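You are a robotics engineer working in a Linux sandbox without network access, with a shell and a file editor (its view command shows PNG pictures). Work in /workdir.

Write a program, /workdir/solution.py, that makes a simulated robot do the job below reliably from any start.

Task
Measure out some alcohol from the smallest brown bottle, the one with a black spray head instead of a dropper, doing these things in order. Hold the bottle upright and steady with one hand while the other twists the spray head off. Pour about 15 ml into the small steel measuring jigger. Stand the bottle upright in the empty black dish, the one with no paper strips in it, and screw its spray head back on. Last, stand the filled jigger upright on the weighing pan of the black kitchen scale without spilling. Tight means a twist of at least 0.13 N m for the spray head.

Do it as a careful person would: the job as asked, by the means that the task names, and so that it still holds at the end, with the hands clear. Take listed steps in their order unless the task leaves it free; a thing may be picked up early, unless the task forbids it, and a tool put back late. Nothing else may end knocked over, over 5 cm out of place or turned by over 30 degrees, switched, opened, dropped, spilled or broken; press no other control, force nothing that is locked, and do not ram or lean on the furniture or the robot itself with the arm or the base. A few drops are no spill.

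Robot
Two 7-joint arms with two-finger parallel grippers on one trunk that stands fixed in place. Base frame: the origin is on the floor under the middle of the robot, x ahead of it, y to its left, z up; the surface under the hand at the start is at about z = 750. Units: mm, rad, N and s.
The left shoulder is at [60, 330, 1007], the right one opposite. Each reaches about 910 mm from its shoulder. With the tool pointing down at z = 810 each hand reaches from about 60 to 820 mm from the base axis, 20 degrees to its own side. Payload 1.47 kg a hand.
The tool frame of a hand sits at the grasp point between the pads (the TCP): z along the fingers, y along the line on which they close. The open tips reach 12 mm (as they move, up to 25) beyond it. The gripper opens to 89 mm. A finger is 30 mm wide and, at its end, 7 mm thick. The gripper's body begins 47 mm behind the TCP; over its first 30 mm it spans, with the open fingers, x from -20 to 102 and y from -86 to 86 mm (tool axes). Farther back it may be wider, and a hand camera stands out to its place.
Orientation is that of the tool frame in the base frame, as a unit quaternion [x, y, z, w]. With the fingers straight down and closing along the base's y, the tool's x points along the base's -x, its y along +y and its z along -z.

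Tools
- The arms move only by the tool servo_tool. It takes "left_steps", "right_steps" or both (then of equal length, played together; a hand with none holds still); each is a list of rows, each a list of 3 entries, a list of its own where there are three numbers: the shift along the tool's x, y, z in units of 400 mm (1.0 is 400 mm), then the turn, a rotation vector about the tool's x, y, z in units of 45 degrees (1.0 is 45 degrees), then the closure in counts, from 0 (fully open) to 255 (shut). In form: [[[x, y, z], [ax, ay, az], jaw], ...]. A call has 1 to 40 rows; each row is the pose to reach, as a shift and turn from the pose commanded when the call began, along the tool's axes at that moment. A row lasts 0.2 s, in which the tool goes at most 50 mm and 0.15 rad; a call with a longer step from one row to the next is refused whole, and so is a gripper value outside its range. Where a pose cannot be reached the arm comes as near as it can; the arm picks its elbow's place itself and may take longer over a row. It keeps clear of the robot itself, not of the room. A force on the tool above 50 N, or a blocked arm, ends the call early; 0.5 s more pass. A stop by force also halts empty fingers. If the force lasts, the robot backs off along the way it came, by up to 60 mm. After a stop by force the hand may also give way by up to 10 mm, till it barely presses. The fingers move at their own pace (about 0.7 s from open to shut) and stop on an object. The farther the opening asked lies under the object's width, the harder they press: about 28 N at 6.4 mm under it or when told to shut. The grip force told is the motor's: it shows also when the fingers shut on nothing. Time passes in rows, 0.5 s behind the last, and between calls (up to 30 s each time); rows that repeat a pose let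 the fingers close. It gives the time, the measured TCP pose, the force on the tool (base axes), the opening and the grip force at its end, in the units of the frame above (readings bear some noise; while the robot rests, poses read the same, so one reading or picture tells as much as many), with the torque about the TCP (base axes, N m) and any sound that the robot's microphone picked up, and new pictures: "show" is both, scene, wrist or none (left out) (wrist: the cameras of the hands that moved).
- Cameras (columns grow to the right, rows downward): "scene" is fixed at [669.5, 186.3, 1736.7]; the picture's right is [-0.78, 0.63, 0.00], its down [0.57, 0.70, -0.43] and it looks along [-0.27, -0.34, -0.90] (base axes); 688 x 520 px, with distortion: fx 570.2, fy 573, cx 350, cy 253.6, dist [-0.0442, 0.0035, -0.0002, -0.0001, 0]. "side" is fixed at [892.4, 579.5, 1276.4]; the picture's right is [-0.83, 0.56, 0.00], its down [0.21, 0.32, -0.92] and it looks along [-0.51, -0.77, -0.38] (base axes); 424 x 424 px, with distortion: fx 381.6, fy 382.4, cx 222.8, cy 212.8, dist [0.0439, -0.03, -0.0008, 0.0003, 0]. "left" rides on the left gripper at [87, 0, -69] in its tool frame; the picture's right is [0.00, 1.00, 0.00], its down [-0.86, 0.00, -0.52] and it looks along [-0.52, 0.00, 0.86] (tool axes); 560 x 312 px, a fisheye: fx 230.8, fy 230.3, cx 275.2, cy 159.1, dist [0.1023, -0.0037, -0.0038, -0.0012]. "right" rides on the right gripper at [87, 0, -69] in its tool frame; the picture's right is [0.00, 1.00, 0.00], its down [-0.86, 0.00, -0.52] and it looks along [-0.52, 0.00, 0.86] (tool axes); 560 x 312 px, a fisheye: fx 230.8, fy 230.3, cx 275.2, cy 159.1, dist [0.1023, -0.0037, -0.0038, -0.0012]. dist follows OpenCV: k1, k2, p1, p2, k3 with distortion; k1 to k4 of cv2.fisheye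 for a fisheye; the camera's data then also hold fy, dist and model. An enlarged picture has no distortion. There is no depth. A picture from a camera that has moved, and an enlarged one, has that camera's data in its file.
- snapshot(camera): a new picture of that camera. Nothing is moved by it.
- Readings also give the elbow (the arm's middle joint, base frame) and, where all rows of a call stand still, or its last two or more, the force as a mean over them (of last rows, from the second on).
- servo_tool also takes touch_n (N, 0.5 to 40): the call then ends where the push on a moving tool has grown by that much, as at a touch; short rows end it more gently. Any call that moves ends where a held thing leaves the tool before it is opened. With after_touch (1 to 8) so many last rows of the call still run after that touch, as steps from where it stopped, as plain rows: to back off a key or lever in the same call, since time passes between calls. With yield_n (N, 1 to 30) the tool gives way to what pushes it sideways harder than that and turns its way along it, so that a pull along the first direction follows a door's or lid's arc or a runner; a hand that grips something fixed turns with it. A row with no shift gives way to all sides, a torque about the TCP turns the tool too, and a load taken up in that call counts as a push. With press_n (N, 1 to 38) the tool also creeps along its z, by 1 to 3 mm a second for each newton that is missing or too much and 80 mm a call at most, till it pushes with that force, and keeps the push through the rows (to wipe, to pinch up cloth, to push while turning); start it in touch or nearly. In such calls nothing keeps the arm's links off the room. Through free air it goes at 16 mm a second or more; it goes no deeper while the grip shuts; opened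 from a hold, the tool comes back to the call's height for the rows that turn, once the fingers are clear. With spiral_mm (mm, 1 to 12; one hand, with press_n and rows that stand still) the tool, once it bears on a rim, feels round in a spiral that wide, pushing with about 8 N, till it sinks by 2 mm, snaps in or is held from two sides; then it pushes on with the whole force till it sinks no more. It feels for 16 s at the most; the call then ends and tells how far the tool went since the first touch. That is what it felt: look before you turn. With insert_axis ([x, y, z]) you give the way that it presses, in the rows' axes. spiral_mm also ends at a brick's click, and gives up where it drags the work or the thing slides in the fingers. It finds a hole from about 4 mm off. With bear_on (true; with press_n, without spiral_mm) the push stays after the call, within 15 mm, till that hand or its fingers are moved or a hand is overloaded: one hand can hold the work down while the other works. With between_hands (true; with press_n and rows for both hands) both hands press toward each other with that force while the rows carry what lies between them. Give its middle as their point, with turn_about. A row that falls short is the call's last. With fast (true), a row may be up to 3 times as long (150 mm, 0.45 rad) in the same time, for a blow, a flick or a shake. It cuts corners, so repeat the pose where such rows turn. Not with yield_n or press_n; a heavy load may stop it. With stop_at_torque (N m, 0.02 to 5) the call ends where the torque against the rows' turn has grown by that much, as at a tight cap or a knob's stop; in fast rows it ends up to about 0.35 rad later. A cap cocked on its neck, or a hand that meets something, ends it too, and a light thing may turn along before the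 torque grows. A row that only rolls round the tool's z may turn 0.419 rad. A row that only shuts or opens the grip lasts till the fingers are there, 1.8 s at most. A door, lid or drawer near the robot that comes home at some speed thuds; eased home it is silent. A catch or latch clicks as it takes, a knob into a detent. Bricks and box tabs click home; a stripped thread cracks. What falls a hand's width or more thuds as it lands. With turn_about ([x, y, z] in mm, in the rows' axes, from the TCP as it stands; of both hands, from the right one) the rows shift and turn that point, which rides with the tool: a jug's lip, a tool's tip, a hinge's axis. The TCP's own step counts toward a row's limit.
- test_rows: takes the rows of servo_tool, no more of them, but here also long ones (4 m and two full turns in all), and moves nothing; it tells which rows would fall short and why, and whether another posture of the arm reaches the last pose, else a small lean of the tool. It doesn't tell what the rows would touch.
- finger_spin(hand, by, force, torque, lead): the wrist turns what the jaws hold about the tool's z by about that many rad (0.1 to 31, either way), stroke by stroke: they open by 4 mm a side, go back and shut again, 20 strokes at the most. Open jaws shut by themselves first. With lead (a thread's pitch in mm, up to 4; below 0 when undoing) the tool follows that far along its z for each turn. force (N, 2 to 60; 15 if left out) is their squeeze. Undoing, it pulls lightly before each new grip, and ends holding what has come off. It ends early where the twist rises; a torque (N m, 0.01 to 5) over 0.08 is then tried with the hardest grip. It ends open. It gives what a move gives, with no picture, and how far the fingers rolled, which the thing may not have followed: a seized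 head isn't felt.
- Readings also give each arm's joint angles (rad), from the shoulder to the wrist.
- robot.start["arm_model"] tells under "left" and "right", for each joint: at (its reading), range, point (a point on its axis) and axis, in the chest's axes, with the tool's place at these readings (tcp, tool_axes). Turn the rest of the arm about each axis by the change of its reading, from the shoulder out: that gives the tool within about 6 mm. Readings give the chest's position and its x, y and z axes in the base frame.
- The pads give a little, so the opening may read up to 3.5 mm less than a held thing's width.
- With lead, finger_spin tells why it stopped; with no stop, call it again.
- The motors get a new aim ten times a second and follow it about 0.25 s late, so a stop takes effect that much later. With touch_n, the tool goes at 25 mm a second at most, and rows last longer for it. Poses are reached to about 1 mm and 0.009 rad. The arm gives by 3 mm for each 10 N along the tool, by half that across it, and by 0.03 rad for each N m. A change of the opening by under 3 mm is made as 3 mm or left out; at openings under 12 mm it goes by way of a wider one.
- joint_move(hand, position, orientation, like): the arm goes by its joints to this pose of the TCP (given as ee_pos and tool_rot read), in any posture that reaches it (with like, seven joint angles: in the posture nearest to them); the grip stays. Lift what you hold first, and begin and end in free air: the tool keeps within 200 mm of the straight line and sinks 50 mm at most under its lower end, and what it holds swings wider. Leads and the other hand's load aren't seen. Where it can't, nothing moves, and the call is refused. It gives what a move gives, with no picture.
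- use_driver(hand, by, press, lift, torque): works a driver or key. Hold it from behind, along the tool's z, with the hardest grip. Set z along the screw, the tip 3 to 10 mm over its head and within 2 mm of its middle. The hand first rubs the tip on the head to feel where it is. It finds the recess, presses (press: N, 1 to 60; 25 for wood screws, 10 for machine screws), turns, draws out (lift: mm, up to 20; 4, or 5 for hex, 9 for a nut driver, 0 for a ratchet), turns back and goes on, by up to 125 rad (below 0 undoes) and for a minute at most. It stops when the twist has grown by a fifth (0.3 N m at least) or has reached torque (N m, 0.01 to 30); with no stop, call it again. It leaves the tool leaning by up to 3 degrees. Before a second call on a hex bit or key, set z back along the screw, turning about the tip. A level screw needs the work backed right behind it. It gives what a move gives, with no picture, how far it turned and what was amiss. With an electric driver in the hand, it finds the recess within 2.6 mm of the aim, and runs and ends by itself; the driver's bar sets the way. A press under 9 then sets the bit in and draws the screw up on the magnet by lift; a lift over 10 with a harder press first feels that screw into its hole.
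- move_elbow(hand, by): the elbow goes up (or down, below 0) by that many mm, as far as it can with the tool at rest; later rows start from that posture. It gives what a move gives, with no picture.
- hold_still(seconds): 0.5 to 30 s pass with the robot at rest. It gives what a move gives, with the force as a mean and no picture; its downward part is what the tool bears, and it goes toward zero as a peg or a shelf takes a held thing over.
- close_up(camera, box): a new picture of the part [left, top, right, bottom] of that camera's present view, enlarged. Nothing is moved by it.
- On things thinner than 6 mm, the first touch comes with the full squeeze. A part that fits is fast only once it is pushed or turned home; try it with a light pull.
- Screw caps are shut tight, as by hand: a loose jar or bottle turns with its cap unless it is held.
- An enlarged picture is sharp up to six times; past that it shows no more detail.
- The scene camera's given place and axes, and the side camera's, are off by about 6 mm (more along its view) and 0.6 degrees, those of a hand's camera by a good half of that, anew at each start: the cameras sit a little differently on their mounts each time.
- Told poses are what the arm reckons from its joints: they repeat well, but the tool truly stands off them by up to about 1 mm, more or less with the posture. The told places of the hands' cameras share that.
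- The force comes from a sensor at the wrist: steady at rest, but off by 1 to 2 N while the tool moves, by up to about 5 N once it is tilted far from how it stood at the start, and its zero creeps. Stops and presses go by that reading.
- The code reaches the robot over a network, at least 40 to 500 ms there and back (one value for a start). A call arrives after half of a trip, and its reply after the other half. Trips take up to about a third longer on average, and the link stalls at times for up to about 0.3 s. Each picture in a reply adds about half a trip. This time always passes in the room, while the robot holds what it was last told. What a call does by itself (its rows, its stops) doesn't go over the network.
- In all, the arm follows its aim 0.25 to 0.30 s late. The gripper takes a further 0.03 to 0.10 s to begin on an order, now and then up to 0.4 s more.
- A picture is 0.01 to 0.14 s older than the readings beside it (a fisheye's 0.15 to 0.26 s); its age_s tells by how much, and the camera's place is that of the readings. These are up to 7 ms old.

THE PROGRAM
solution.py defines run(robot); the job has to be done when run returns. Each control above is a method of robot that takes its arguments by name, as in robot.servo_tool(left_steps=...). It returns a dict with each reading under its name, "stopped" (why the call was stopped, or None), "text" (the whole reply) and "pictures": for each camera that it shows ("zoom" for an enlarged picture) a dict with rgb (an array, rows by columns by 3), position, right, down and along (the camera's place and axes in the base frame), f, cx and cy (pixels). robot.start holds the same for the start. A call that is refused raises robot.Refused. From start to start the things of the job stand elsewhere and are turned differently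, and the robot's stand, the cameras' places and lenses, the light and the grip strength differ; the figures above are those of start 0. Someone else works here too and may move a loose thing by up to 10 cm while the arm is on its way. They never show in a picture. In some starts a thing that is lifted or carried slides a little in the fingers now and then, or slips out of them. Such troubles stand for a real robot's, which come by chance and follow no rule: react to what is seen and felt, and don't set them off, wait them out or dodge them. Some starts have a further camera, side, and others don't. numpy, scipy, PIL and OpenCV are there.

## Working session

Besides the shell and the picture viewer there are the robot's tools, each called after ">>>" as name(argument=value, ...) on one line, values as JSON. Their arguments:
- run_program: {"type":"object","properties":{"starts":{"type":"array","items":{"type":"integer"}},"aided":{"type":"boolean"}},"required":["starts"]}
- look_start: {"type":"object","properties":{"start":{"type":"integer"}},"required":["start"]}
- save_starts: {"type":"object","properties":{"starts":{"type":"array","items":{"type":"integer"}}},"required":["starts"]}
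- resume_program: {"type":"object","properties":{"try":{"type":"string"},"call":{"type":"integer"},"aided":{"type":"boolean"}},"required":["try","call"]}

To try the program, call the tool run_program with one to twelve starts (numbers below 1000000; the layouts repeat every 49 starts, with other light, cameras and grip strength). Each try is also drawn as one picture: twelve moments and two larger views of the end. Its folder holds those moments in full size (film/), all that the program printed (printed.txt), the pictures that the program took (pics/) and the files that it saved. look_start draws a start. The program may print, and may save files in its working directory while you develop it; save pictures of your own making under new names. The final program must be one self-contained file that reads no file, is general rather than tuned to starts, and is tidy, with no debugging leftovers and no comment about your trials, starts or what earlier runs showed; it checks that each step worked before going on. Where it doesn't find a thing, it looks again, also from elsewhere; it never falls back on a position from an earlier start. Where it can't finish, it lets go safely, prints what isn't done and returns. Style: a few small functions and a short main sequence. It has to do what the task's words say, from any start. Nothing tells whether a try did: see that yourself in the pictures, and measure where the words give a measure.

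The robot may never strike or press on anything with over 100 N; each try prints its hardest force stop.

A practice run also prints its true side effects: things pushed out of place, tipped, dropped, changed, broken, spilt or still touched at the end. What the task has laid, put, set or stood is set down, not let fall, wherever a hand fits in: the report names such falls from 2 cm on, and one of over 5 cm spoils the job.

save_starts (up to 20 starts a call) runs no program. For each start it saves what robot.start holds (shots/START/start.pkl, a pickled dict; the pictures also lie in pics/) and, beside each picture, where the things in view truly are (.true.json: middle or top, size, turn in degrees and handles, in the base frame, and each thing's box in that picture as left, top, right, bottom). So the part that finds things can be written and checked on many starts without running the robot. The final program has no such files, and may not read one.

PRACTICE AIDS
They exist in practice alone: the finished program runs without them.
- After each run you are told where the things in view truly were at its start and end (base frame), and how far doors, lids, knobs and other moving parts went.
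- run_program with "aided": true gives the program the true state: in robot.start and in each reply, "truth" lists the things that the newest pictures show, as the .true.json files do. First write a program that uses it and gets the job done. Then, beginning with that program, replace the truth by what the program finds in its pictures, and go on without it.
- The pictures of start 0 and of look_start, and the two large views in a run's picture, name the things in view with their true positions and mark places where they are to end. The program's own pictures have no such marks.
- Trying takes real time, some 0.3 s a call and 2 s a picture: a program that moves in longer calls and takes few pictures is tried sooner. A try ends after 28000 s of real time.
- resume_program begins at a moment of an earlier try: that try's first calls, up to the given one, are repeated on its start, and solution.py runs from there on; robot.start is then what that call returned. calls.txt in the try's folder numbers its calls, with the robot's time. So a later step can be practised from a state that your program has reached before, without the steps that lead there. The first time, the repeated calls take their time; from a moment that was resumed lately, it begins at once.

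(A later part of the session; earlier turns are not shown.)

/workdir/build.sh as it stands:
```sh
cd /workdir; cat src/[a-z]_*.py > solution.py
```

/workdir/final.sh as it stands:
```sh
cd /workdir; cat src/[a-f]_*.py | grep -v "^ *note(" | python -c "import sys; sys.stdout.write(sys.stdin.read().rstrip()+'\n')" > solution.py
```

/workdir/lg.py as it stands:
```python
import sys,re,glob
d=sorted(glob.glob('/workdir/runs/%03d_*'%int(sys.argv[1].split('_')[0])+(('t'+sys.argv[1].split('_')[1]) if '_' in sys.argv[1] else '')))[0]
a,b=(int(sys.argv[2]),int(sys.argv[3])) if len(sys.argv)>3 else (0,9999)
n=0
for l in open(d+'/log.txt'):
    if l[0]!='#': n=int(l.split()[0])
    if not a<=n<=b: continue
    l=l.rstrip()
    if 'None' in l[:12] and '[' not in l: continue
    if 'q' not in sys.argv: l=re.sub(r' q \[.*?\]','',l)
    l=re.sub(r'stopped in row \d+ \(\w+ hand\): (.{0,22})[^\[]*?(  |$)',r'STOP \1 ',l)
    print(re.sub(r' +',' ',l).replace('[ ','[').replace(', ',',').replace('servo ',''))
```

```bash
cd /workdir && for r in 068 069; do cut -c1-260 runs/${r}_start107/log.txt | sed 's/ q \[[^]]*\]//; s/ F \[[^]]*\] Tz [-0-9.]*//' | grep "^#\|jigger\|stopped" | grep -v "rough" | cut -c1-170; echo -----; done
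```

```text
# fine fallen jigger 0.84 [587.4 -68.5 750.   -9. ] | true [595, -69, 746, 90, 81] v3
# plan raise jigger [587.4 -68.5 750.   -9. ] ((inf left 348.51) (inf right 348.51)) | true [595, -69, 746, 90, 81]
# plan fallen jigger [587.4 -68.5 750.   -9. ] ((0.46 left -12.24) (0.36 right 1.35)) | true [595, -69, 746, 90, 81]
# fine fallen jigger 0.79 [587.4 -68.5 750.   -9. ] | true [595, -69, 746, 90, 81] v4
# fine fallen jigger 0.79 [587.4 -67.3 750.   -9. ] | true [595, -69, 746, 90, 81] v5
13 90.2 r servo [587.  -67.  779.1   1.2  50.1] w 32.0   jigger[596, -67, 746, 90, 89]
14 94.9 r servo [586.9 -67.4 919.3   1.2  50.1] w 26.1   jigger[597, -67, 866, 90, 89]
# bring fallen jigger 0.22 [360.  -70.  919.  117.2  50. ] 1.23 | true [597, -67, 866, 90, 89]
16 101.6 r servo [360.2 -69.6 918.7 117.2  49.9] w 23.1   jigger[355, -59, 863, 91, -154]
17 103.0 r servo [359.7 -70.3 918.4 117.3  50.3] w 23.1   jigger[355, -60, 863, 92, -154]
18 105.5 r servo [360.2 -69.7 824.1 117.2  50. ] w 23.1   jigger[355, -60, 769, 91, -154]
19 108.9 r servo [361.4 -68.4 808.6 117.1  49.7] w 13.9 stopped in row 13 (right hand): the force on the tool changed by as mu  jigger[356, -56, 749, 90, -153]
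20 110.2 r servo [362.9 -68.3 810.9 117.   49.6] w 0.0 stopped in row 3 (right hand): the force on the tool changed by as muc  jigger[355, -57, 747, 90, -153]
21 112.3 r servo [362.6 -68.5 810.7 117.   49.6] w 79.9   jigger[343, -63, 743, 90, -153]
# fine fallen jigger 0.82 [346.2 -70.  750.  117. ] | true [343, -63, 743, 90, -153] v6
# plan raise jigger [346.2 -70.  750.  117. ] ((0.89 left 116.54) (0.62 right 116.50)) | true [343, -63, 743, 90, -153]
# fine fallen jigger 0.58 [346.2 -68.8 750.  295.8] | true [343, -63, 743, 90, -153] v7
# fine fallen jigger 0.79 [346.2 -70.6 750.  118.2] | true [343, -63, 743, 90, -153] v8
34 140.5 r servo [345.5 -69.  921.2 117.5 120.3] w 33.3   jigger[343, -63, 883, 90, -153]
# bring jigger 0.16 [420.6 -84.3 928.5  97.7  30. ] 117.49 | true [343, -63, 883, 90, -153]
36 146.4 r servo [421.1 -84.  928.3  97.6  29.9] w 33.3   jigger[420, -72, 891, 1, 159]
37 147.8 r servo [419.2 -84.5 928.2  97.8  30.2] w 33.3   jigger[418, -73, 892, 1, 159]
38 150.5 r servo [421.1 -84.1 834.1  97.9  29.8] w 33.3   jigger[420, -72, 797, 1, 159]
39 156.6 r servo [420.6 -83.2 786.6  97.8  29.7] w 33.3 stopped in row 26 (right hand): the force on the tool changed by as mu  jigger[420, -72, 750, 1, 159]
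40 158.3 r servo [420.1 -84.1 786.6  97.8  29.7] w 60.1   jigger[419, -72, 750, 0, 159]
# fine jigger 0.92 [418.9 -72.  750.    0. ] | true [419, -72, 750, 0, 159] v9
-----
# fine jigger 0.75 [428.4 -65.6 750.    0. ] | true [429, -65, 750, 180, 75] v3
# plan jigger [428.4 -65.6 750.    0. ] ((0.52 left -9.99) (0.48 right 92.25)) | true [429, -65, 750, 180, 75]
# fine jigger 0.84 [429.1 -65.3 750.    0. ] | true [429, -65, 750, 180, 75] v4
# fine jigger 0.81 [428.8 -65.  750.    0. ] | true [429, -65, 750, 180, 75] v5
14 320.4 r servo [428.7 -69.2 928.2  92.1  30. ] w 37.0   jigger[429, -76, 871, 178, 74]
# bring fallen jigger 0.21 [512.5 -60.1 920.8  -1.4 120. ] 92.07 | true [429, -76, 871, 178, 74]
16 327.8 r servo [513.2 -59.8 921.1  -1.5 119.8] w 37.0   jigger[499, -59, 901, 88, -97]
17 329.2 r servo [511.8 -59.9 921.   -1.4 120.1] w 37.0   jigger[498, -60, 901, 88, -99]
18 331.3 r servo [512.6 -60.4 828.   -1.4 120.4] w 0.0 stopped in row 7 (right hand): the held thing left the tool; the comma heard  jigger[452, -62, 743, 90, -90]
# fine fallen jigger 0.80 [456.7 -62.  750.  180. ] | true [452, -62, 743, 90, -90] v8
# plan raise jigger [456.7 -62.  750.  180. ] ((0.22 left -179.87) (0.20 right 179.61)) | true [452, -62, 743, 90, -90]
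# fine fallen jigger 0.65 [460.9 -60.8 750.  180. ] | true [452, -62, 743, 90, -90] v9
# fine fallen jigger 0.76 [460.9 -62.  750.  180. ] | true [452, -62, 743, 90, -90] v10
35 378.5 r servo [458.  -61.9 921.5 179.4 119.9] w 33.7   jigger[451, -62, 883, 90, -90]
# bring jigger 0.07 [508.6 -64.1 928.5  71.7  30. ] 179.39 | true [451, -62, 883, 90, -90]
37 386.2 r servo [508.7 -63.7 928.4  72.   29.9] w 32.0   jigger[513, -52, 889, 1, 98]
38 387.5 r servo [508.5 -64.6 928.3  71.5  30. ] w 32.0   jigger[512, -53, 889, 1, 98]
39 390.0 r servo [508.3 -63.  833.5  71.6  29.9] w 32.0   jigger[512, -51, 794, 1, 98]
40 396.1 r servo [509.4 -64.4 789.1  71.6  30. ] w 32.0 stopped in row 26 (right hand): the force on the tool changed by as mu  jigger[513, -53, 750, 0, 98]
# fine jigger 0.93 [512.5 -53.3 750.    0. ] | true [513, -53, 750, 0, 98] v11
-----
```

```bash
cd /workdir && sh final.sh && awk 'length>120{print FILENAME": "FNR}' solution.py; sh build.sh && python -c "import solution"
```

```text
(no output)
```

>>> run_program(starts=[118,119,120,121,122,123,124,125,126,127,128,129], aided=true)

```text
start 118: the program ran to its end; ended at 461 s after 269 calls; force stops 0; side effects: none; picture: runs/070_start118/film.png
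truly, at the start (base frame, mm): spray bottle middle [725.0, -194.0, 790.0], turned -50.0 degrees; jigger middle [714.0, 67.0, 793.0], turned 3.0 degrees; empty dish middle [406.0, -265.0, 765.0], turned -145.0 degrees; kitchen scale pan top [388.0, 80.0, 768.0], turned -90.0 degrees; kitchen scale middle [370.0, 80.0, 759.0], turned -90.0 degrees; kitchen scale tare button middle [284.0, 25.0, 769.0], slid to -0.0 (shut 0.0, open 2.0); record card middle [598.0, 64.0, 751.0], turned -88.0 degrees; paper straw middle [611.0, 229.0, 756.0], turned 177.0 degrees; instruction card middle [635.0, 213.0, 752.0], turned -90.0 degrees
truly, at the end (base frame, mm): spray bottle middle [406.0, -262.0, 795.0], turned -42.0 degrees; jigger middle [384.0, 80.0, 811.0], turned -27.0 degrees; empty dish middle [406.0, -265.0, 765.0], turned -145.0 degrees; kitchen scale pan top [388.0, 80.0, 768.0], turned -90.0 degrees; spray button middle [406.0, -262.0, 859.0], slid to -0.0 (shut 0.0, open 4.0); spray head middle [406.0, -262.0, 806.0], turned 26.0 degrees; ink pad middle [560.0, 625.0, 758.0], turned -90.0 degrees; rubber stamp middle [495.0, 735.0, 789.0], turned -90.0 degrees; metal sheet middle [629.0, -538.0, 751.0], turned -93.0 degrees; candle jar middle [689.0, -451.0, 798.0], turned -20.0 degrees; used glove middle [591.0, 348.0, 764.0]; scent menu middle [620.0, 347.0, 751.0], turned -88.0 degrees; fork middle [712.0, 501.0, 757.0], turned 150.0 degrees; gift card middle [610.0, 745.0, 750.0], turned -86.0 degrees
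truly, parts that move: kitchen scale tare button slides from 0 (shut) to 2 (open) mm: -0 at the start, -0 to -0 on the way, -0 at the end; spray button slides from 0 (shut) to 4 (open) mm: -0 at the start, -0 to -0 on the way, -0 at the end; dial turns from 0 (shut) to 355 (open) degrees: 0 at the start, 0 to 0 on the way, 0 at the end

start 119: the program ran to its end; ended at 458 s after 211 calls; force stops 0; side effects: none; picture: runs/070_start119/film.png
truly, at the start (base frame, mm): spray bottle middle [725.0, -44.0, 790.0], turned -50.0 degrees; jigger middle [929.0, 229.0, 793.0], turned -17.0 degrees; empty dish middle [275.0, 37.0, 765.0], turned 59.0 degrees; kitchen scale pan top [388.0, 230.0, 768.0], turned -90.0 degrees; kitchen scale tare button middle [284.0, 175.0, 769.0], slid to -0.0 (shut 0.0, open 2.0); kitchen scale middle [370.0, 230.0, 759.0], turned -90.0 degrees; spray button middle [725.0, -44.0, 854.0], slid to -0.0 (shut 0.0, open 4.0); spray head middle [725.0, -44.0, 801.0], turned -50.0 degrees
truly, at the end (base frame, mm): spray bottle middle [275.0, 40.0, 795.0], turned -69.0 degrees; jigger middle [388.0, 227.0, 811.0], turned 14.0 degrees; empty dish middle [275.0, 37.0, 765.0], turned 59.0 degrees; kitchen scale pan top [388.0, 230.0, 768.0], turned -90.0 degrees; used glove middle [591.0, 498.0, 764.0]; scent menu middle [620.0, 497.0, 751.0], turned -88.0 degrees; paper straw middle [611.0, 379.0, 756.0], turned 177.0 degrees; metal sheet middle [633.0, 424.0, 750.0], turned -89.0 degrees; metal sheet middle [629.0, -388.0, 751.0], turned -93.0 degrees; instruction card middle [635.0, 363.0, 752.0], turned -90.0 degrees; scent menu middle [640.0, 370.0, 751.0], turned -91.0 degrees; ink pad middle [560.0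, 775.0, 758.0], turned -90.0 degrees
truly, parts that move: kitchen scale tare button slides from 0 (shut) to 2 (open) mm: -0 at the start, -0 to -0 on the way, -0 at the end; spray button slides from 0 (shut) to 4 (open) mm: -0 at the start, -0 to -0 on the way, -0 at the end

start 120: the program ran to its end; ended at 407 s after 205 calls; force stops 0; side effects: none; picture: runs/070_start120/film.png
truly, at the start (base frame, mm): spray bottle middle [725.0, -94.0, 790.0], turned -50.0 degrees; jigger middle [748.0, 3.0, 793.0], turned 14.0 degrees; empty dish middle [367.0, -5.0, 765.0], turned 166.0 degrees; kitchen scale pan top [388.0, 180.0, 768.0], turned -90.0 degrees; kitchen scale tare button middle [284.0, 125.0, 769.0], slid to -0.0 (shut 0.0, open 2.0); kitchen scale middle [370.0, 180.0, 759.0], turned -90.0 degrees; record card middle [598.0, 164.0, 751.0], turned -88.0 degrees
truly, at the end (base frame, mm): spray bottle middle [368.0, -4.0, 795.0], turned -33.0 degrees; jigger middle [385.0, 177.0, 811.0], turned 95.0 degrees; empty dish middle [367.0, -5.0, 765.0], turned 166.0 degrees; kitchen scale pan top [388.0, 180.0, 768.0], turned -90.0 degrees; used glove middle [591.0, 448.0, 764.0]; scent menu middle [620.0, 447.0, 751.0], turned -88.0 degrees; metal sheet middle [629.0, -438.0, 751.0], turned -93.0 degrees; ink pad middle [560.0, 725.0, 758.0], turned -90.0 degrees; metal sheet middle [633.0, 374.0, 750.0], turned -89.0 degrees; paper straw middle [611.0, 329.0, 756.0], turned 177.0 degrees; candle jar middle [689.0, -351.0, 798.0], turned -20.0 degrees; scent menu middle [640.0, 320.0, 751.0], turned -91.0 degrees; instruction card middle [635.0, 313.0, 752.0], turned -90.0 degrees
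truly, parts that move: kitchen scale tare button slides from 0 (shut) to 2 (open) mm: -0 at the start, -0 to -0 on the way, -0 at the end; spray button slides from 0 (shut) to 4 (open) mm: -0 at the start, -0 to -0 on the way, -0 at the end

start 121: the program ran to its end; ended at 451 s after 210 calls; force stops 0; side effects: none; picture: runs/070_start121/film.png
truly, at the start (base frame, mm): spray bottle middle [775.0, -94.0, 790.0], turned -50.0 degrees; jigger middle [802.0, 19.0, 793.0], turned 175.0 degrees; empty dish middle [499.0, -121.0, 765.0], turned -147.0 degrees; kitchen scale pan top [438.0, 180.0, 768.0], turned -90.0 degrees; kitchen scale tare button middle [334.0, 125.0, 769.0], slid to -0.0 (shut 0.0, open 2.0); kitchen scale middle [420.0, 180.0, 759.0], turned -90.0 degrees
truly, at the end (base frame, mm): spray bottle middle [501.0, -126.0, 795.0], turned -60.0 degrees; jigger middle [433.0, 176.0, 811.0], turned -131.0 degrees; empty dish middle [499.0, -121.0, 765.0], turned -147.0 degrees; kitchen scale pan top [438.0, 180.0, 768.0], turned -90.0 degrees; used glove middle [641.0, 448.0, 764.0]; scent menu middle [670.0, 447.0, 751.0], turned -88.0 degrees; ink pad middle [610.0, 725.0, 758.0], turned -90.0 degrees; metal sheet middle [679.0, -438.0, 751.0], turned -93.0 degrees
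truly, parts that move: kitchen scale tare button slides from 0 (shut) to 2 (open) mm: -0 at the start, -0 to -0 on the way, -0 at the end; spray button slides from 0 (shut) to 4 (open) mm: -0 at the start, -0 to -0 on the way, -0 at the end

start 122: the program ran to its end; ended at 451 s after 214 calls; force stops 0; side effects: none; picture: runs/070_start122/film.png
truly, at the start (base frame, mm): spray bottle middle [775.0, -144.0, 790.0], turned -50.0 degrees; jigger middle [773.0, 97.0, 793.0], turned -90.0 degrees; empty dish middle [448.0, -267.0, 765.0], turned 43.0 degrees; kitchen scale pan top [438.0, 130.0, 768.0], turned -90.0 degrees; kitchen scale tare button middle [334.0, 75.0, 769.0], slid to -0.0 (shut 0.0, open 2.0); kitchen scale middle [420.0, 130.0, 759.0], turned -90.0 degrees; record card middle [648.0, 114.0, 751.0], turned -88.0 degrees; spray button middle [775.0, -144.0, 854.0], slid to -0.0 (shut 0.0, open 4.0)
truly, at the end (base frame, mm): spray bottle middle [451.0, -268.0, 795.0], turned -76.0 degrees; jigger middle [502.0, -81.0, 793.0], turned -131.0 degrees; empty dish middle [448.0, -267.0, 765.0], turned 43.0 degrees; kitchen scale pan top [438.0, 130.0, 768.0], turned -90.0 degrees; spray button middle [444.0, -255.0, 868.0], slid to -0.0 (shut 0.0, open 4.0); spray head middle [452.0, -270.0, 818.0], turned 79.0 degrees; ink pad middle [610.0, 675.0, 758.0], turned -90.0 degrees; used glove middle [641.0, 398.0, 764.0]; metal sheet middle [679.0, -488.0, 751.0], turned -93.0 degrees; rubber stamp middle [545.0, 785.0, 789.0], turned -90.0 degrees; scent menu middle [670.0, 397.0, 751.0], turned -88.0 degrees; candle jar middle [739.0, -401.0, 798.0], turned -20.0 degrees
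truly, parts that move: kitchen scale tare button slides from 0 (shut) to 2 (open) mm: -0 at the start, -0 to -0 on the way, -0 at the end; spray button slides from 0 (shut) to 4 (open) mm: -0 at the start, -0 to -0 on the way, -0 at the end
Not done: screwing the spray head on; standing 15 ml on the scale (the left arm finds no way).

start 123: the program ran to its end; ended at 530 s after 255 calls; force stops 0; side effects: none; picture: runs/070_start123/film.png
truly, at the start (base frame, mm): spray bottle middle [725.0, -194.0, 790.0], turned -50.0 degrees; jigger middle [723.0, 48.0, 793.0], turned -90.0 degrees; empty dish middle [365.0, -298.0, 765.0], turned -88.0 degrees; kitchen scale pan top [388.0, 80.0, 768.0], turned -90.0 degrees; kitchen scale middle [370.0, 80.0, 759.0], turned -90.0 degrees; kitchen scale tare button middle [284.0, 25.0, 769.0], slid to -0.0 (shut 0.0, open 2.0)
truly, at the end (base frame, mm): spray bottle middle [365.0, -297.0, 795.0], turned -14.0 degrees; jigger middle [385.0, 80.0, 811.0], turned -101.0 degrees; empty dish middle [365.0, -298.0, 765.0], turned -88.0 degrees; kitchen scale pan top [388.0, 80.0, 768.0], turned -90.0 degrees; spray button middle [365.0, -297.0, 859.0], slid to -0.0 (shut 0.0, open 4.0); spray head middle [365.0, -297.0, 806.0], turned 50.0 degrees; ink pad middle [560.0, 625.0, 758.0], turned -90.0 degrees; rubber stamp middle [495.0, 735.0, 789.0], turned -90.0 degrees; metal sheet middle [629.0, -538.0, 751.0], turned -93.0 degrees; candle jar middle [689.0, -451.0, 798.0], turned -20.0 degrees; used glove middle [591.0, 348.0, 764.0]; scent menu middle [620.0, 347.0, 751.0], turned -88.0 degrees; dial middle [520.0, 825.0, 798.0], turned to 0.0 degrees (shut 0.0, open 355.0); fork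 middle [712.0, 502.0, 757.0], turned 150.0 degrees; gift card middle [610.0, 745.0, 750.0], turned -86.0 degrees
truly, parts that move: kitchen scale tare button slides from 0 (shut) to 2 (open) mm: -0 at the start, -0 to -0 on the way, -0 at the end; spray button slides from 0 (shut) to 4 (open) mm: -0 at the start, -0 to -0 on the way, -0 at the end; dial turns from 0 (shut) to 355 (open) degrees: 0 at the start, 0 to 0 on the way, 0 at the end

start 124: the program ran to its end; ended at 438 s after 216 calls; force stops 0; side effects: none; picture: runs/070_start124/film.png
truly, at the start (base frame, mm): spray bottle middle [725.0, -144.0, 790.0], turned -50.0 degrees; jigger middle [714.0, 127.0, 793.0], turned 90.0 degrees; empty dish middle [342.0, -396.0, 765.0], turned -116.0 degrees; kitchen scale pan top [388.0, 130.0, 768.0], turned -90.0 degrees; kitchen scale middle [370.0, 130.0, 759.0], turned -90.0 degrees; kitchen scale tare button middle [284.0, 75.0, 769.0], slid to -0.0 (shut 0.0, open 2.0); record card middle [598.0, 114.0, 751.0], turned -88.0 degrees
truly, at the end (base frame, mm): spray bottle middle [341.0, -396.0, 795.0], turned -115.0 degrees; jigger middle [386.0, 126.0, 811.0], turned 74.0 degrees; empty dish middle [342.0, -396.0, 765.0], turned -116.0 degrees; kitchen scale pan top [388.0, 130.0, 768.0], turned -90.0 degrees; spray button middle [341.0, -396.0, 859.0], slid to -0.0 (shut 0.0, open 4.0); spray head middle [341.0, -396.0, 806.0], turned -60.0 degrees; used glove middle [591.0, 398.0, 764.0]; ink pad middle [560.0, 675.0, 758.0], turned -90.0 degrees; metal sheet middle [629.0, -488.0, 751.0], turned -93.0 degrees; scent menu middle [620.0, 397.0, 751.0], turned -88.0 degrees; candle jar middle [689.0, -401.0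, 798.0], turned -20.0 degrees; rubber stamp middle [495.0, 785.0, 789.0], turned -90.0 degrees; metal sheet middle [633.0, 324.0, 750.0], turned -89.0 degrees; fork middle [712.0, 552.0, 757.0], turned 150.0 degrees
truly, parts that move: kitchen scale tare button slides from 0 (shut) to 2 (open) mm: -0 at the start, -0 to -0 on the way, -0 at the end; spray button slides from 0 (shut) to 4 (open) mm: -0 at the start, -0 to -0 on the way, -0 at the end

start 125: the program ran to its end; ended at 372 s after 210 calls; force stops 0; side effects: none; picture: runs/070_start125/film.png
truly, at the start (base frame, mm): spray bottle middle [725.0, -94.0, 790.0], turned -50.0 degrees; jigger middle [714.0, 154.0, 793.0], turned -152.0 degrees; empty dish middle [346.0, -199.0, 765.0], turned 159.0 degrees; kitchen scale pan top [388.0, 180.0, 768.0], turned -90.0 degrees; kitchen scale middle [370.0, 180.0, 759.0], turned -90.0 degrees; kitchen scale tare button middle [284.0, 125.0, 769.0], slid to -0.0 (shut 0.0, open 2.0); record card middle [598.0, 164.0, 751.0], turned -88.0 degrees; paper straw middle [611.0, 329.0, 756.0], turned 177.0 degrees; instruction card middle [635.0, 313.0, 752.0], turned -90.0 degrees; scent menu middle [640.0, 320.0, 751.0], turned -91.0 degrees; metal sheet middle [633.0, 374.0, 750.0], turned -89.0 degrees; used glove middle [591.0, 448.0, 764.0]; scent menu middle [620.0, 447.0, 751.0], turned -88.0 degrees; paper straw middle [695.0, 66.0, 754.0], turned -92.0 degrees
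truly, at the end (base frame, mm): spray bottle middle [345.0, -200.0, 795.0], turned -84.0 degrees; jigger middle [386.0, 177.0, 811.0], turned -180.0 degrees; empty dish middle [346.0, -199.0, 765.0], turned 159.0 degrees; kitchen scale pan top [388.0, 180.0, 768.0], turned -90.0 degrees; used glove middle [591.0, 448.0, 764.0]; scent menu middle [620.0, 447.0, 751.0], turned -88.0 degrees; metal sheet middle [629.0, -438.0, 751.0], turned -93.0 degrees; spray button middle [345.0, -200.0, 859.0], slid to -0.0 (shut 0.0, open 4.0); ink pad middle [560.0, 725.0, 758.0], turned -90.0 degrees; metal sheet middle [633.0, 374.0, 750.0], turned -89.0 degrees; spray head middle [345.0, -200.0, 806.0], turned -24.0 degrees; paper straw middle [611.0, 329.0, 756.0], turned 177.0 degrees; candle jar middle [689.0, -351.0, 798.0], turned -20.0 degrees; scent menu middle [640.0, 320.0, 751.0], turned -91.0 degrees; instruction card middle [635.0, 313.0, 752.0], turned -90.0 degrees
truly, parts that move: kitchen scale tare button slides from 0 (shut) to 2 (open) mm: -0 at the start, -0 to -0 on the way, -0 at the end; spray button slides from 0 (shut) to 4 (open) mm: -0 at the start, -0 to -0 on the way, -0 at the end

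start 126: the program ran to its end; ended at 227 s after 132 calls; force stops 0; side effects: none; picture: runs/070_start126/film.png
truly, at the start (base frame, mm): spray bottle middle [725.0, -94.0, 790.0], turned -50.0 degrees; jigger middle [753.0, -7.0, 793.0], turned -95.0 degrees; empty dish middle [370.0, -304.0, 765.0], turned -141.0 degrees; kitchen scale pan top [388.0, 180.0, 768.0], turned -90.0 degrees; kitchen scale middle [370.0, 180.0, 759.0], turned -90.0 degrees; kitchen scale tare button middle [284.0, 125.0, 769.0], slid to -0.0 (shut 0.0, open 2.0); record card middle [598.0, 164.0, 751.0], turned -88.0 degrees; paper straw middle [611.0, 329.0, 756.0], turned 177.0 degrees; instruction card middle [635.0, 313.0, 752.0], turned -90.0 degrees; scent menu middle [640.0, 320.0, 751.0], turned -91.0 degrees; paper straw middle [695.0, 66.0, 754.0], turned -92.0 degrees; candle jar middle [689.0, -351.0, 798.0], turned -20.0 degrees; spray button middle [725.0, -94.0, 854.0], slid to -0.0 (shut 0.0, open 4.0); metal sheet middle [633.0, 374.0, 750.0], turned -89.0 degrees; metal sheet middle [629.0, -438.0, 751.0], turned -93.0 degrees; spray head middle [725.0, -94.0, 801.0], turned -50.0 degrees
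truly, at the end (base frame, mm): spray bottle middle [618.0, -85.0, 790.0], turned 172.0 degrees; jigger middle [568.0, -44.0, 793.0], turned -132.0 degrees; empty dish middle [370.0, -304.0, 765.0], turned -141.0 degrees; kitchen scale pan top [388.0, 180.0, 768.0], turned -90.0 degrees; spray head middle [448.0, -513.0, 762.0], turned -51.0 degrees; spray button middle [408.0, -548.0, 761.0], slid to -0.0 (shut 0.0, open 4.0); used glove middle [591.0, 448.0, 764.0]; scent menu middle [620.0, 447.0, 751.0], turned -88.0 degrees; metal sheet middle [629.0, -438.0, 751.0], turned -93.0 degrees; ink pad middle [560.0, 725.0, 758.0], turned -90.0 degrees; metal sheet middle [633.0, 374.0, 750.0], turned -89.0 degrees; paper straw middle [611.0, 329.0, 756.0], turned 177.0 degrees; candle jar middle [689.0, -351.0, 798.0], turned -20.0 degrees; scent menu middle [640.0, 320.0, 751.0], turned -91.0 degrees
truly, parts that move: kitchen scale tare button slides from 0 (shut) to 2 (open) mm: -0 at the start, -0 to -0 on the way, -0 at the end; spray button slides from 0 (shut) to 4 (open) mm: -0 at the start, -0 to -0 on the way, -0 at the end
Not done: pouring and standing the bottle in the dish; screwing the spray head on; standing 15 ml on the scale (the left hand could not go where it should).

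start 127: the program ran to its end; ended at 431 s after 211 calls; force stops 0; side effects: none; picture: runs/070_start127/film.png
truly, at the start (base frame, mm): spray bottle middle [725.0, -94.0, 790.0], turned -50.0 degrees; jigger middle [729.0, 183.0, 793.0], turned -90.0 degrees; empty dish middle [352.0, -126.0, 765.0], turned -68.0 degrees; kitchen scale pan top [388.0, 180.0, 768.0], turned -90.0 degrees; kitchen scale middle [370.0, 180.0, 759.0], turned -90.0 degrees; kitchen scale tare button middle [284.0, 125.0, 769.0], slid to -0.0 (shut 0.0, open 2.0); record card middle [598.0, 164.0, 751.0], turned -88.0 degrees; paper straw middle [611.0, 329.0, 756.0], turned 177.0 degrees; instruction card middle [635.0, 313.0, 752.0], turned -90.0 degrees; scent menu middle [640.0, 320.0, 751.0], turned -91.0 degrees; metal sheet middle [629.0, -438.0, 751.0], turned -93.0 degrees; metal sheet middle [633.0, 374.0, 750.0], turned -89.0 degrees; used glove middle [591.0, 448.0, 764.0]; scent strip middle [774.0, -640.0, 750.0], turned 8.0 degrees; paper straw middle [695.0, 66.0, 754.0], turned -92.0 degrees; scent strip middle [780.0, -600.0, 750.0], turned 21.0 degrees
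truly, at the end (base frame, mm): spray bottle middle [350.0, -126.0, 795.0], turned -10.0 degrees; jigger middle [387.0, 174.0, 811.0], turned -59.0 degrees; empty dish middle [352.0, -126.0, 765.0], turned -68.0 degrees; kitchen scale pan top [388.0, 180.0, 768.0], turned -90.0 degrees; used glove middle [591.0, 448.0, 764.0]; scent menu middle [620.0, 447.0, 751.0], turned -88.0 degrees; metal sheet middle [629.0, -438.0, 751.0], turned -93.0 degrees; ink pad middle [560.0, 725.0, 758.0], turned -90.0 degrees; metal sheet middle [633.0, 374.0, 750.0], turned -89.0 degrees; paper straw middle [611.0, 329.0, 756.0], turned 177.0 degrees; candle jar middle [689.0, -351.0, 798.0], turned -20.0 degrees; scent menu middle [640.0, 320.0, 751.0], turned -91.0 degrees; instruction card middle [635.0, 313.0, 752.0], turned -90.0 degrees
truly, parts that move: kitchen scale tare button slides from 0 (shut) to 2 (open) mm: -0 at the start, -0 to -0 on the way, -0 at the end; spray button slides from 0 (shut) to 4 (open) mm: -0 at the start, -0 to -0 on the way, -0 at the end

start 128: the program ran to its end; ended at 369 s after 209 calls; force stops 0; side effects: none; picture: runs/070_start128/film.png
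truly, at the start (base frame, mm): spray bottle middle [775.0, -144.0, 790.0], turned -50.0 degrees; jigger middle [773.0, 97.0, 793.0], turned -90.0 degrees; empty dish middle [457.0, -263.0, 765.0], turned 142.0 degrees; kitchen scale pan top [438.0, 130.0, 768.0], turned -90.0 degrees; kitchen scale tare button middle [334.0, 75.0, 769.0], slid to -0.0 (shut 0.0, open 2.0); kitchen scale middle [420.0, 130.0, 759.0], turned -90.0 degrees
truly, at the end (base frame, mm): spray bottle middle [456.0, -266.0, 795.0], turned -121.0 degrees; jigger middle [434.0, 130.0, 811.0], turned -79.0 degrees; empty dish middle [457.0, -263.0, 765.0], turned 143.0 degrees; kitchen scale pan top [438.0, 130.0, 768.0], turned -90.0 degrees; spray button middle [456.0, -266.0, 859.0], slid to -0.0 (shut 0.0, open 4.0); spray head middle [456.0, -266.0, 806.0], turned -63.0 degrees; ink pad middle [610.0, 675.0, 758.0], turned -90.0 degrees; used glove middle [641.0, 398.0, 764.0]; metal sheet middle [679.0, -488.0, 751.0], turned -93.0 degrees; rubber stamp middle [545.0, 785.0, 789.0], turned -90.0 degrees; scent menu middle [670.0, 397.0, 751.0], turned -88.0 degrees; candle jar middle [739.0, -401.0, 798.0], turned -20.0 degrees
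truly, parts that move: kitchen scale tare button slides from 0 (shut) to 2 (open) mm: -0 at the start, -0 to -0 on the way, -0 at the end; spray button slides from 0 (shut) to 4 (open) mm: -0 at the start, -0 to -0 on the way, -0 at the end

start 129: the program ran to its end; ended at 367 s after 210 calls; force stops 0; side effects: none; picture: runs/070_start129/film.png
truly, at the start (base frame, mm): spray bottle middle [725.0, -94.0, 790.0], turned -50.0 degrees; jigger middle [785.0, -6.0, 793.0], turned -158.0 degrees; empty dish middle [387.0, -197.0, 765.0], turned -169.0 degrees; kitchen scale pan top [388.0, 180.0, 768.0], turned -90.0 degrees; kitchen scale middle [370.0, 180.0, 759.0], turned -90.0 degrees; kitchen scale tare button middle [284.0, 125.0, 769.0], slid to -0.0 (shut 0.0, open 2.0); record card middle [598.0, 164.0, 751.0], turned -88.0 degrees
truly, at the end (base frame, mm): spray bottle middle [386.0, -198.0, 795.0], turned -89.0 degrees; jigger middle [384.0, 180.0, 811.0], turned -143.0 degrees; empty dish middle [387.0, -197.0, 765.0], turned -169.0 degrees; kitchen scale pan top [388.0, 180.0, 768.0], turned -90.0 degrees; used glove middle [591.0, 448.0, 764.0]; scent menu middle [620.0, 447.0, 751.0], turned -88.0 degrees; metal sheet middle [629.0, -438.0, 751.0], turned -93.0 degrees; spray button middle [386.0, -198.0, 859.0], slid to -0.0 (shut 0.0, open 4.0); ink pad middle [560.0, 725.0, 758.0], turned -90.0 degrees; spray head middle [386.0, -198.0, 806.0], turned -36.0 degrees; metal sheet middle [633.0, 374.0, 750.0], turned -89.0 degrees; paper straw middle [611.0, 329.0, 756.0], turned 177.0 degrees; candle jar middle [689.0, -351.0, 798.0], turned -20.0 degrees; scent menu middle [640.0, 320.0, 751.0], turned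 -91.0 degrees; instruction card middle [635.0, 313.0, 752.0], turned -90.0 degrees
truly, parts that move: kitchen scale tare button slides from 0 (shut) to 2 (open) mm: -0 at the start, -0 to -0 on the way, -0 at the end; spray button slides from 0 (shut) to 4 (open) mm: -0 at the start, -0 to -0 on the way, -0 at the end
```

```bash
cd /workdir && python ev.py 70; python lg.py 70_126 100 124 q | cut -c1-210
```

```text
118 | 95:LOSS 95:heard 102:search bottle 102:search fallen bottle 108:search bottle 108:search fallen bottle 116:search bottle 116:search fallen bottle 122:search bottle 122:search fallen bottle 130:search bottle 130:search fallen bottle 136:search bottle 136:search fallen bottle slid(0.88,-4.0) final 15.29 | pour 79 [11.0, 11.0, 13.4, 14.9] turned 363.02
119 | slid(0.85,-2.0) final 13.81 | pour 78 [9.3, 11.3, 12.7, 13.8] turned 361.79
120 | slid(0.90,0.3) final 15.29 | pour 78 [9.0, 10.3, 12.4, 14.2] turned 362.92
121 | slid(0.92,-0.3) final 15.29 | pour 79 [10.3, 11.3, 13.1, 14.9] turned 361.14
122 | slid(0.88,0.6) 150:LOSS 150:heard 171:search fallen head 175:search fallen head 179:search fallen head FAILED the left arm finds no way | pour 78 [9.7, 11.7, 12.7, 14.2] turned 
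123 | 42:LOSS 42:heard 49:search bottle 49:search fallen bottle slid(0.86,-1.0) final 15.29 | pour 78 [9.0, 10.7, 12.4, 14.5] turned 363.43
124 | slid(0.82,-0.1) final 15.67 | pour 79 [10.7, 12.0, 13.4, 15.7] turned 362.19
125 | slid(0.88,-2.3) final 14.92 | pour 79 [9.0, 11.0, 12.7, 14.5] turned 363.11
126 | slid(0.88,1.0) FAILED the left hand could not go where it should 118:LOSS 118:heard | pour 75 [0.0, 0.0, 0.0, 2.2] turned 
127 | slid(0.88,-0.7) final 14.17 | pour 78 [9.7, 10.7, 12.7, 14.2] turned 361.49
128 | slid(0.87,-1.7) final 14.92 | pour 78 [10.0, 11.3, 12.7, 13.8] turned 362.29
129 | slid(0.89,-0.7) final 15.29 | pour 79 [10.3, 12.0, 13.4, 14.9] turned 361.42
# level 0.81 [491.9 -48.4 752.8] 30.00 0.84 v22
# pour 59 0.00
101 184.4 l [454.5 -45.1 865.9 -5.4 75.6] F [0. -0.2 -1. ] Tz 0.0 w 36.0 q [0.8 0.3 0. 2.1 -0.3 0.6 0.9] bottle[456,-45,814,67,-90]
# level 0.81 [491.9 -48.1 752.8] 30.00 0.85 v23
# pour 61 0.00
103 185.9 l [455.7 -44.8 864.4 -5.6 78.2] F [0.2 0.1 -0.8] Tz -0.01 w 36.0 q [0.7 0.3 0.1 2.1 -0.2 0.7 0.9] bottle[457,-45,814,69,-90]
# level 0.78 [491.6 -48.7 751.2] 30.00 0.92 v24
# pour 63 0.00
105 187.2 l [454.6 -44.6 862.7 -5.6 80.1] F [-0.7 -0.1 2.1] Tz 0.0 w 36.0 q [0.7 0.3 0.1 2. -0.2 0.7 0.8] bottle[455,-45,813,71,-91] jigger[492,-49,750,0,-74]
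# level 0.84 [492.9 -48.8 753.8] 30.00 0.84 v25
# pour 65 0.00
107 188.5 l [455.4 -44.2 863.1 -5.5 82. ] F [-0.5 0.2 2.6] Tz -0.01 w 36.0 q [0.7 0.3 0.1 2. -0.2 0.7 0.8] bottle[455,-45,815,73,-91]
# level 0.78 [493.2 -48.7 754. ] 30.00 0.65 v26
# pour 67 0.00
109 190.0 l [455.2 -44.6 863.2 -5.9 83.6] F [-0.5 0.8 5.1] Tz 0.01 w 36.0 q [0.7 0.3 0.1 2. -0.1 0.8 0.8] bottle[455,-45,816,75,-92]
# level 0.74 [493.3 -48.8 752.2] 30.00 0.88 v27
# pour 69 0.00
111 191.5 l [455.7 -45.3 863.8 -5.3 85.7] F [-0.7 1.3 8. ] Tz 0.02 w 36.0 q [0.7 0.3 0.1 1.9 -0.1 0.8 0.7] bottle[455,-46,818,77,-92]
# level 0.76 [493.3 -48.8 752.5] 30.00 0.83 v28
# pour 71 0.00
113 193.0 l [456.2 -45.7 864.3 -5.6 87.8] F [-0.6 0.8 13.3] Tz 0.01 w 36.0 q [0.7 0.3 0.1 1.9 -0.1 0.9 0.7] bottle[455,-46,819,79,-93]
# level 0.75 [492.9 -49.4 751.6] 32.00 0.86 v29
# pour 73 0.00
115 194.5 l [455.7 -45.7 864.5 -5.5 89.5] F [-0.5 1. 18.2] Tz 0.02 w 36.0 q [0.7 0.4 0.1 1.9 -0. 0.9 0.7] bottle[454,-46,821,80,-93] jigger[492,-50,750,1,-74]
# level 0.75 [491.5 -48.8 751.7] 37.00 0.62 v30
# pour 75 2.16
117 195.8 l [449.8 -40.5 845.9 -5.5 92.6] F [-0.6 0. -5.1] Tz -0.01 w 36.0 q [0.7 0.4 0.1 1.9 -0. 0.9 0.7] bottle[446,-40,800,75,-92] jigger[507,-50,750,0,-81] head[454,-509,1020,25,-14]
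# FAILED the left hand could not go where it should
118 197.9 r [440.1 -520.2 1068.9 39.8 64.9] F [-0.4 0.3 0.4] Tz -0.03 w 0.0 q [0.5 -0.5 -0.9 2.1 -0. 1.2 -1.1] STOP the held thing left th bottle[448,-42,802,75,-92] jigger[577,-51,750,0,-139] head[448,-513,745
119 198.8 r joint [439.7 -520.1 1100.7 39.8 65. ] F [-0.5 0.1 0.3] Tz -0.03 w 0.0 q [0.5 -0.5 -0.9 2. -0. 1.2 -1.1] head[448,-513,746,91,-51]
120 200.1 l [452. -41.6 887.3 -5.5 92.3] F [0. 0.1 -1.2] Tz 0.0 w 36.0 q [0.6 0.3 0.1 1.8 -0. 1. 0.7] bottle[449,-42,842,75,-92]
# bring bottle 0.59 [623. -72.9 932.1 -113. 15. ] -5.50 | true [449,-42,842,75,-92]
122 207.0 l [622.8 -73.6 932. -112.9 15.3] F [-0.7 1.3 -0.8] Tz 0.16 w 36.0 q [-0.2 1.3 1.1 1.1 0.3 1.2 -1.7] bottle[618,-84,886,2,172]
123 208.0 l [622.6 -72.3 932.5 -113.4 14.8] F [-0.5 1.6 -0.9] Tz 0.15 w 36.0 q [-0.2 1.3 1.1 1.1 0.3 1.2 -1.7] bottle[618,-83,886,3,172]
124 210.2 l [623.2 -72.9 836.4 -113. 15.1] F [-0.9 1.5 -0.5] Tz 0.19 w 36.0 q [-0.2 1.4 1.1 1.1 0.2 1.1 -1.9] bottle[619,-82,786,4,172] jigger[576,-50,750,0,-139]
```

```bash
cd /workdir && python lg.py 70_122 140 215 q | sed 's/ F \[[^]]*\] Tz [-0-9.]*//' | cut -c1-200
```

```text
# bring bottle 0.84 [283.2 -198.8 935.3 -22.2 45. ] -7.41 | true [499,-81,869,0,-64]
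141 270.5 l [282.2 -198.5 935.2 -22.4 45. ] w 37.2 q [0.1 1. 1.6 2.1 -1.8 1.5 1.9] bottle[289,-201,881,30,-83] head[454,-508,1019,25,7]
142 None l close head[455,-508,1019,25,7]
# fine dish 0.77 [448.8 -267. 750. 0. ] | true [448,-267,750,0,43] v41
143 273.6 l [443.3 -263. 936.8 -22.1 15.3] w 37.2 q [0.3 1. 1.2 1.9 -2.4 1.4 2. ] bottle[452,-267,894,0,-79]
144 276.1 l [442. -264.5 842.1 -22.1 14.7] w 37.2 q [0.4 1.2 1.1 1.8 -2.6 1.4 2.1] bottle[451,-268,800,0,-77]
145 282.3 l [441.8 -265. 797.1 -22.1 14.6] w 37.2 q [0.4 1.2 1. 1.8 -2.6 1.5 2.2] STOP the force on the tool bottle[450,-269,755,0,-76]
146 283.7 l [441.8 -265.1 797.3 -22.1 15. ] w 54.0 q [0.4 1.2 1. 1.8 -2.6 1.4 2.2] bottle[451,-269,755,0,-77]
147 285.0 l [441.6 -263.8 797.4 -22.1 15. ] w 54.0 q [0.4 1.2 1. 1.8 -2.6 1.5 2.2]
148 287.0 l [441.5 -263.7 797.4 -22.1 14.7] w 36.7 q [0.4 1.2 1. 1.8 -2.6 1.5 2.2] bottle[451,-268,755,0,-76]
# neck bottle 0.92 [450. -266.7 755. 0. ] [448.8 -267. 755. 0. ] | true [451,-268,755,0,-76] v42
150 290.0 r joint [448.9 -429.8 1071.5 -0.1 81.7] w 0.0 q [0.4 -0.4 -0.5 2.1 -0.2 1.2 -0.1] stopped (right hand): the held thing left the tool; the commanded pose heard stopped (right hand) bottle[451
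151 292.0 r joint [445.3 -393.4 1049.5 -21.8 90.1] w 0.0 q [-0.3 -0.3 0.1 2.1 0. 1.3 0.2] head[249,-462,748,90,-82]
153 294.7 r [449.9 -266.5 997.6 -22.4 90.1] w 0.0 q [-0.2 -0.3 0.3 2.2 0.1 1.2 0.5] bottle[451,-268,755,0,-76]
154 296.4 r [450.1 -266.8 997.7 -22.4 90.1] w 40.1 q [-0.2 -0.3 0.3 2.2 0.1 1.2 0.5]
155 299.1 r [450.6 -266.3 888.1 13. 89.7] w 40.1 q [-0.1 -0.1 0.3 2.4 0.1 0.8 -0.1]
156 302.1 r [449.9 -266.6 851. 12.9 90.1] w 40.1 q [-0.1 -0.1 0.3 2.5 0. 0.7 -0.1]
157 303.9 r [450. -267.1 851.1 12.9 90.1] w 18.0 q [-0.1 -0.1 0.3 2.5 0. 0.7 -0.1] bottle[451,-267,755,0,-76]
158 305.6 r [450. -267.1 851.1 12.9 90.1] w 45.6 q [-0.1 -0.1 0.3 2.5 0. 0.7 -0.1] bottle[451,-268,755,0,-76]
159 307.5 r [450.1 -266.3 997.9 12.9 90.1] w 45.6 q [-0.1 -0.3 0.2 2.2 0.1 1.2 -0.1]
160 309.2 r [450.2 -266.4 997.6 12.9 90.1] w 88.8 q [-0.1 -0.3 0.2 2.2 0.1 1.2 -0.1]
161 311.8 r joint [440.4 -520.4 1100. 40.1 64.9] w 88.8 q [-0.2 -0.3 -0.4 2. 0.3 1.3 -1.4]
162 313.3 l [441.3 -263.7 797.4 -22.1 14.7] w 61.9 q [0.4 1.2 1. 1.8 -2.6 1.5 2.2]
163 315.6 l [362.6 -230.8 850.1 -22.1 14.7] w 61.9 q [0.3 1.1 1.1 2.1 -2.5 1.6 2.2]
164 317.1 l [362.4 -230.8 849.9 -22.1 14.9] w 88.8 q [0.3 1.1 1.1 2.1 -2.5 1.6 2.2]
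# fine bottle 0.38 [449.2 -267.4 755. 0. ] | true [451,-268,755,0,-76] v43
166 319.7 l [388.8 -242.3 1003.3 -22.1 14.9] w 88.8 q [0.2 0.9 1.4 2. -2.3 1.5 1.9]
167 323.6 l joint [440. 520.4 1100. -40. 64.9] w 88.8 q [-1.9 1.3 2.2 2. -0.9 1.7 -0.4]
168 326.2 r joint [417.8 -490.6 979.9 -15.6 77.1] w 88.8 q [-0.5 -0.4 0.1 2.5 0.1 0.9 -0.2]
170 329.0 r joint [426.6 -357.1 979.7 -9.6 79.5] w 88.8 q [-0.3 -0.5 0.2 2.5 0.1 0.9 -0. ]
# rough fallen head (0.58 [400.9 -261.8 76. ]) (0.48 [488.9 -261.8 100. ]) | true [249,-462,748,90,-82] v44
172 343.5 r joint [404.8 -621.2 979.8 -33.9 72.7] w 88.8 q [-0.6 -0.3 -0.1 2.4 0. 0.7 -0.1]
174 345.4 r joint [417.4 -500.2 979.9 -17. 77. ] w 88.8 q [-0.5 -0.4 0. 2.5 0.1 0.9 -0.2]
# rough fallen head | true [249,-462,748,90,-82] v45
176 358.5 r joint [200.7 -575.2 979.7 37.2 56.8] w 88.8 q [-0.4 -0.8 -0.9 2.5 -0. 1.3 -1.7]
178 362.0 r joint [245.2 -497.3 980.1 68.7 51.1] w 88.8 q [0.3 -1.4 -1.1 2.5 -0.4 1.6 -1.4]
# rough fallen head (0.77 [270.9 -457.8 8. ]) (0.67 [398.9 -289.8 -40. ]) (0.61 [234.9 -477.8 -88. ]) (0.56 [154.9 -477.8 176. ]) (0.46 [130.9 -365.8 -128. ]) (0.46 [234.9 -585.8 -84. ]) | true [249,-
# fine fallen head 0.66 [274.1 -458.6 750. 9.6] | true [249,-462,748,90,-82] v47
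# plan raise head [274.1 -458.6 750. 9.6] ((inf left 367.11) (2.93 right 8.90)) | true [249,-462,748,90,-82]
181 381.3 r joint [284. -457. 1026.7 8.9 98.2] w 88.8 q [1.2 1.3 -2.4 2.4 0.7 1.9 -1.6]
# fine fallen head 0.69 [272.1 -455.4 750. 8.8] | true [249,-462,748,90,-82] v48
184 386.8 r [288.8 -456.7 895.5 8.8 98. ] w 88.8 q [1.3 1.5 -2. 2.6 1. 1.7 -1.6]
# fine fallen head 0.67 [273.3 -456.2 750. 8.8] | true [249,-462,748,90,-82] v49
186 391.6 r [288.9 -456.7 895.8 8.8 97.9] w 43.9 q [1.3 1.5 -2. 2.6 1. 1.7 -1.6]
187 393.9 r [275.7 -456.1 776.6 8.3 98. ] w 43.9 q [1.4 1.5 -1.6 2.8 1.4 1.6 -1.5]
188 395.6 r [275.9 -456. 777.3 8.3 97.8] w 22.1 q [1.4 1.5 -1.6 2.8 1.4 1.6 -1.5] head[249,-460,748,91,-85]
189 400.3 r [275.8 -456.4 917. 8.4 97.9] w 22.1 q [1.3 1.5 -2.1 2.6 0.9 1.8 -1.6] head[249,-460,887,92,-90]
# bring head 1.87 [450.3 -281.5 973.1 91. 8. ] 8.38 | true [249,-460,887,92,-90]
191 407.3 r [451.1 -282.6 972.8 90.9 7.7] w 22.1 q [0.5 0.5 -1.1 2.2 1.3 2.1 -2.7] head[451,-267,904,2,77]
192 408.6 r [450. -281.2 972.9 90.8 8.3] w 22.1 q [0.5 0.5 -1.1 2.2 1.3 2.1 -2.6] head[450,-266,904,2,77]
193 410.1 r [450.2 -282. 945.8 90.7 8.3] w 22.1 q [0.5 0.5 -1.1 2.2 1.3 2.1 -2.7] head[450,-267,877,2,77]
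194 417.0 r [451.1 -280.7 886.6 91.3 7.7] w 22.1 q [0.4 0.7 -0.9 2.1 1.3 2.1 -2.8] head[451,-265,818,2,78]
195 422.8 r [449.9 -281.3 845.3 90.9 7.7] w 22.1 q [0.3 0.8 -0.9 2.1 1.4 2.1 -2.9] STOP the force on the tool head[450,-266,777,2,77]
196 424.5 r [449.9 -281.2 845.3 90.8 7.8] w 49.7 q [0.3 0.8 -0.9 2.1 1.4 2.1 -2.9] head[452,-270,774,18,79]
197 426.6 r [451. -370.3 876.4 90.9 8.4] w 49.7 q [0.1 0.8 -0.9 1.9 1.2 2.2 -2.9]
198 428.2 r [451.1 -370.1 876.3 90.9 8.4] w 88.8 q [0.1 0.8 -0.9 1.9 1.2 2.2 -2.9]
199 430.3 r [450.7 -342.5 1031.3 90.7 7.9] w 88.8 q [0.4 0.5 -1.1 2. 1.2 2.3 -2.6]
200 432.6 r joint [439.9 -519.5 1100.4 39.8 65.1] w 88.8 q [1. 0.7 -2.2 2. 1. 1.8 -1.9]
# refused joint_move [389.2 -242. 1002.6] [0.2 0.7 1.3 2. -2.2 1.4 2.1] it found no way there; nothing moved
# refused joint_move [389.2 -242. 1002.6] [0.8 0.4 0.5 2. -1.9 1. 2.2] it found no way there; nothing moved
# refused joint_move [389.2 -242. 1002.6] [-1.5 -0.4 2.7 1.9 -1.7 0.7 2.3] it found no way there; nothing moved
201 436.7 l joint [570. 212.8 1254.7 7.2 32.3] w 88.8 q [-1.6 0.5 2.4 1.9 -1.3 1.2 0.9]
# refused joint_move [389.2 -242. 1002.6] [-1.5 -0.4 2.7 1.9 -1.7 0.7 2.3] it found no way there; nothing moved
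202 439.8 l joint [521.6 -48.5 1206.8 -0.8 13. ] w 88.8 q [-1.4 0.1 2.4 1.9 -1.6 1. 1.6]
# refused joint_move [389.2 -242. 1002.6] [-1.5 -0.4 2.7 1.9 -1.7 0.7 2.3] it found no way there; nothing moved
# refused joint_move [389.2 -242. 1002.6] [1.3 0.3 -0.1 1.9 -1.8 0.8 2.3] it found no way there; nothing moved
203 444.1 l joint [487.5 -144.8 1105.7 -10.8 18.9] w 88.8 q [0. 0.2 1.1 1.9 -1.7 0.9 1.9]
# refused joint_move [389.2 -242. 1002.6] [1.3 0.3 -0.1 1.9 -1.8 0.8 2.3] it found no way there; nothing moved
# refused joint_move [444.6 -197.6 1035.8] [0.7 0.3 0.5 1.9 -1.8 0.9 2.1] it found no way there; nothing moved
# refused joint_move [389.2 -242. 1002.6] [2.1 0.6 -1.1 1.9 -1.6 0.5 2.3] it found no way there; nothing moved
# FAILED the left arm finds no way
204 449.9 l joint [439.9 520.2 1099.9 -39.9 65. ] w 88.8 q [0.5 -0.5 -0.9 2. -0. 1.2 -1.1]
```

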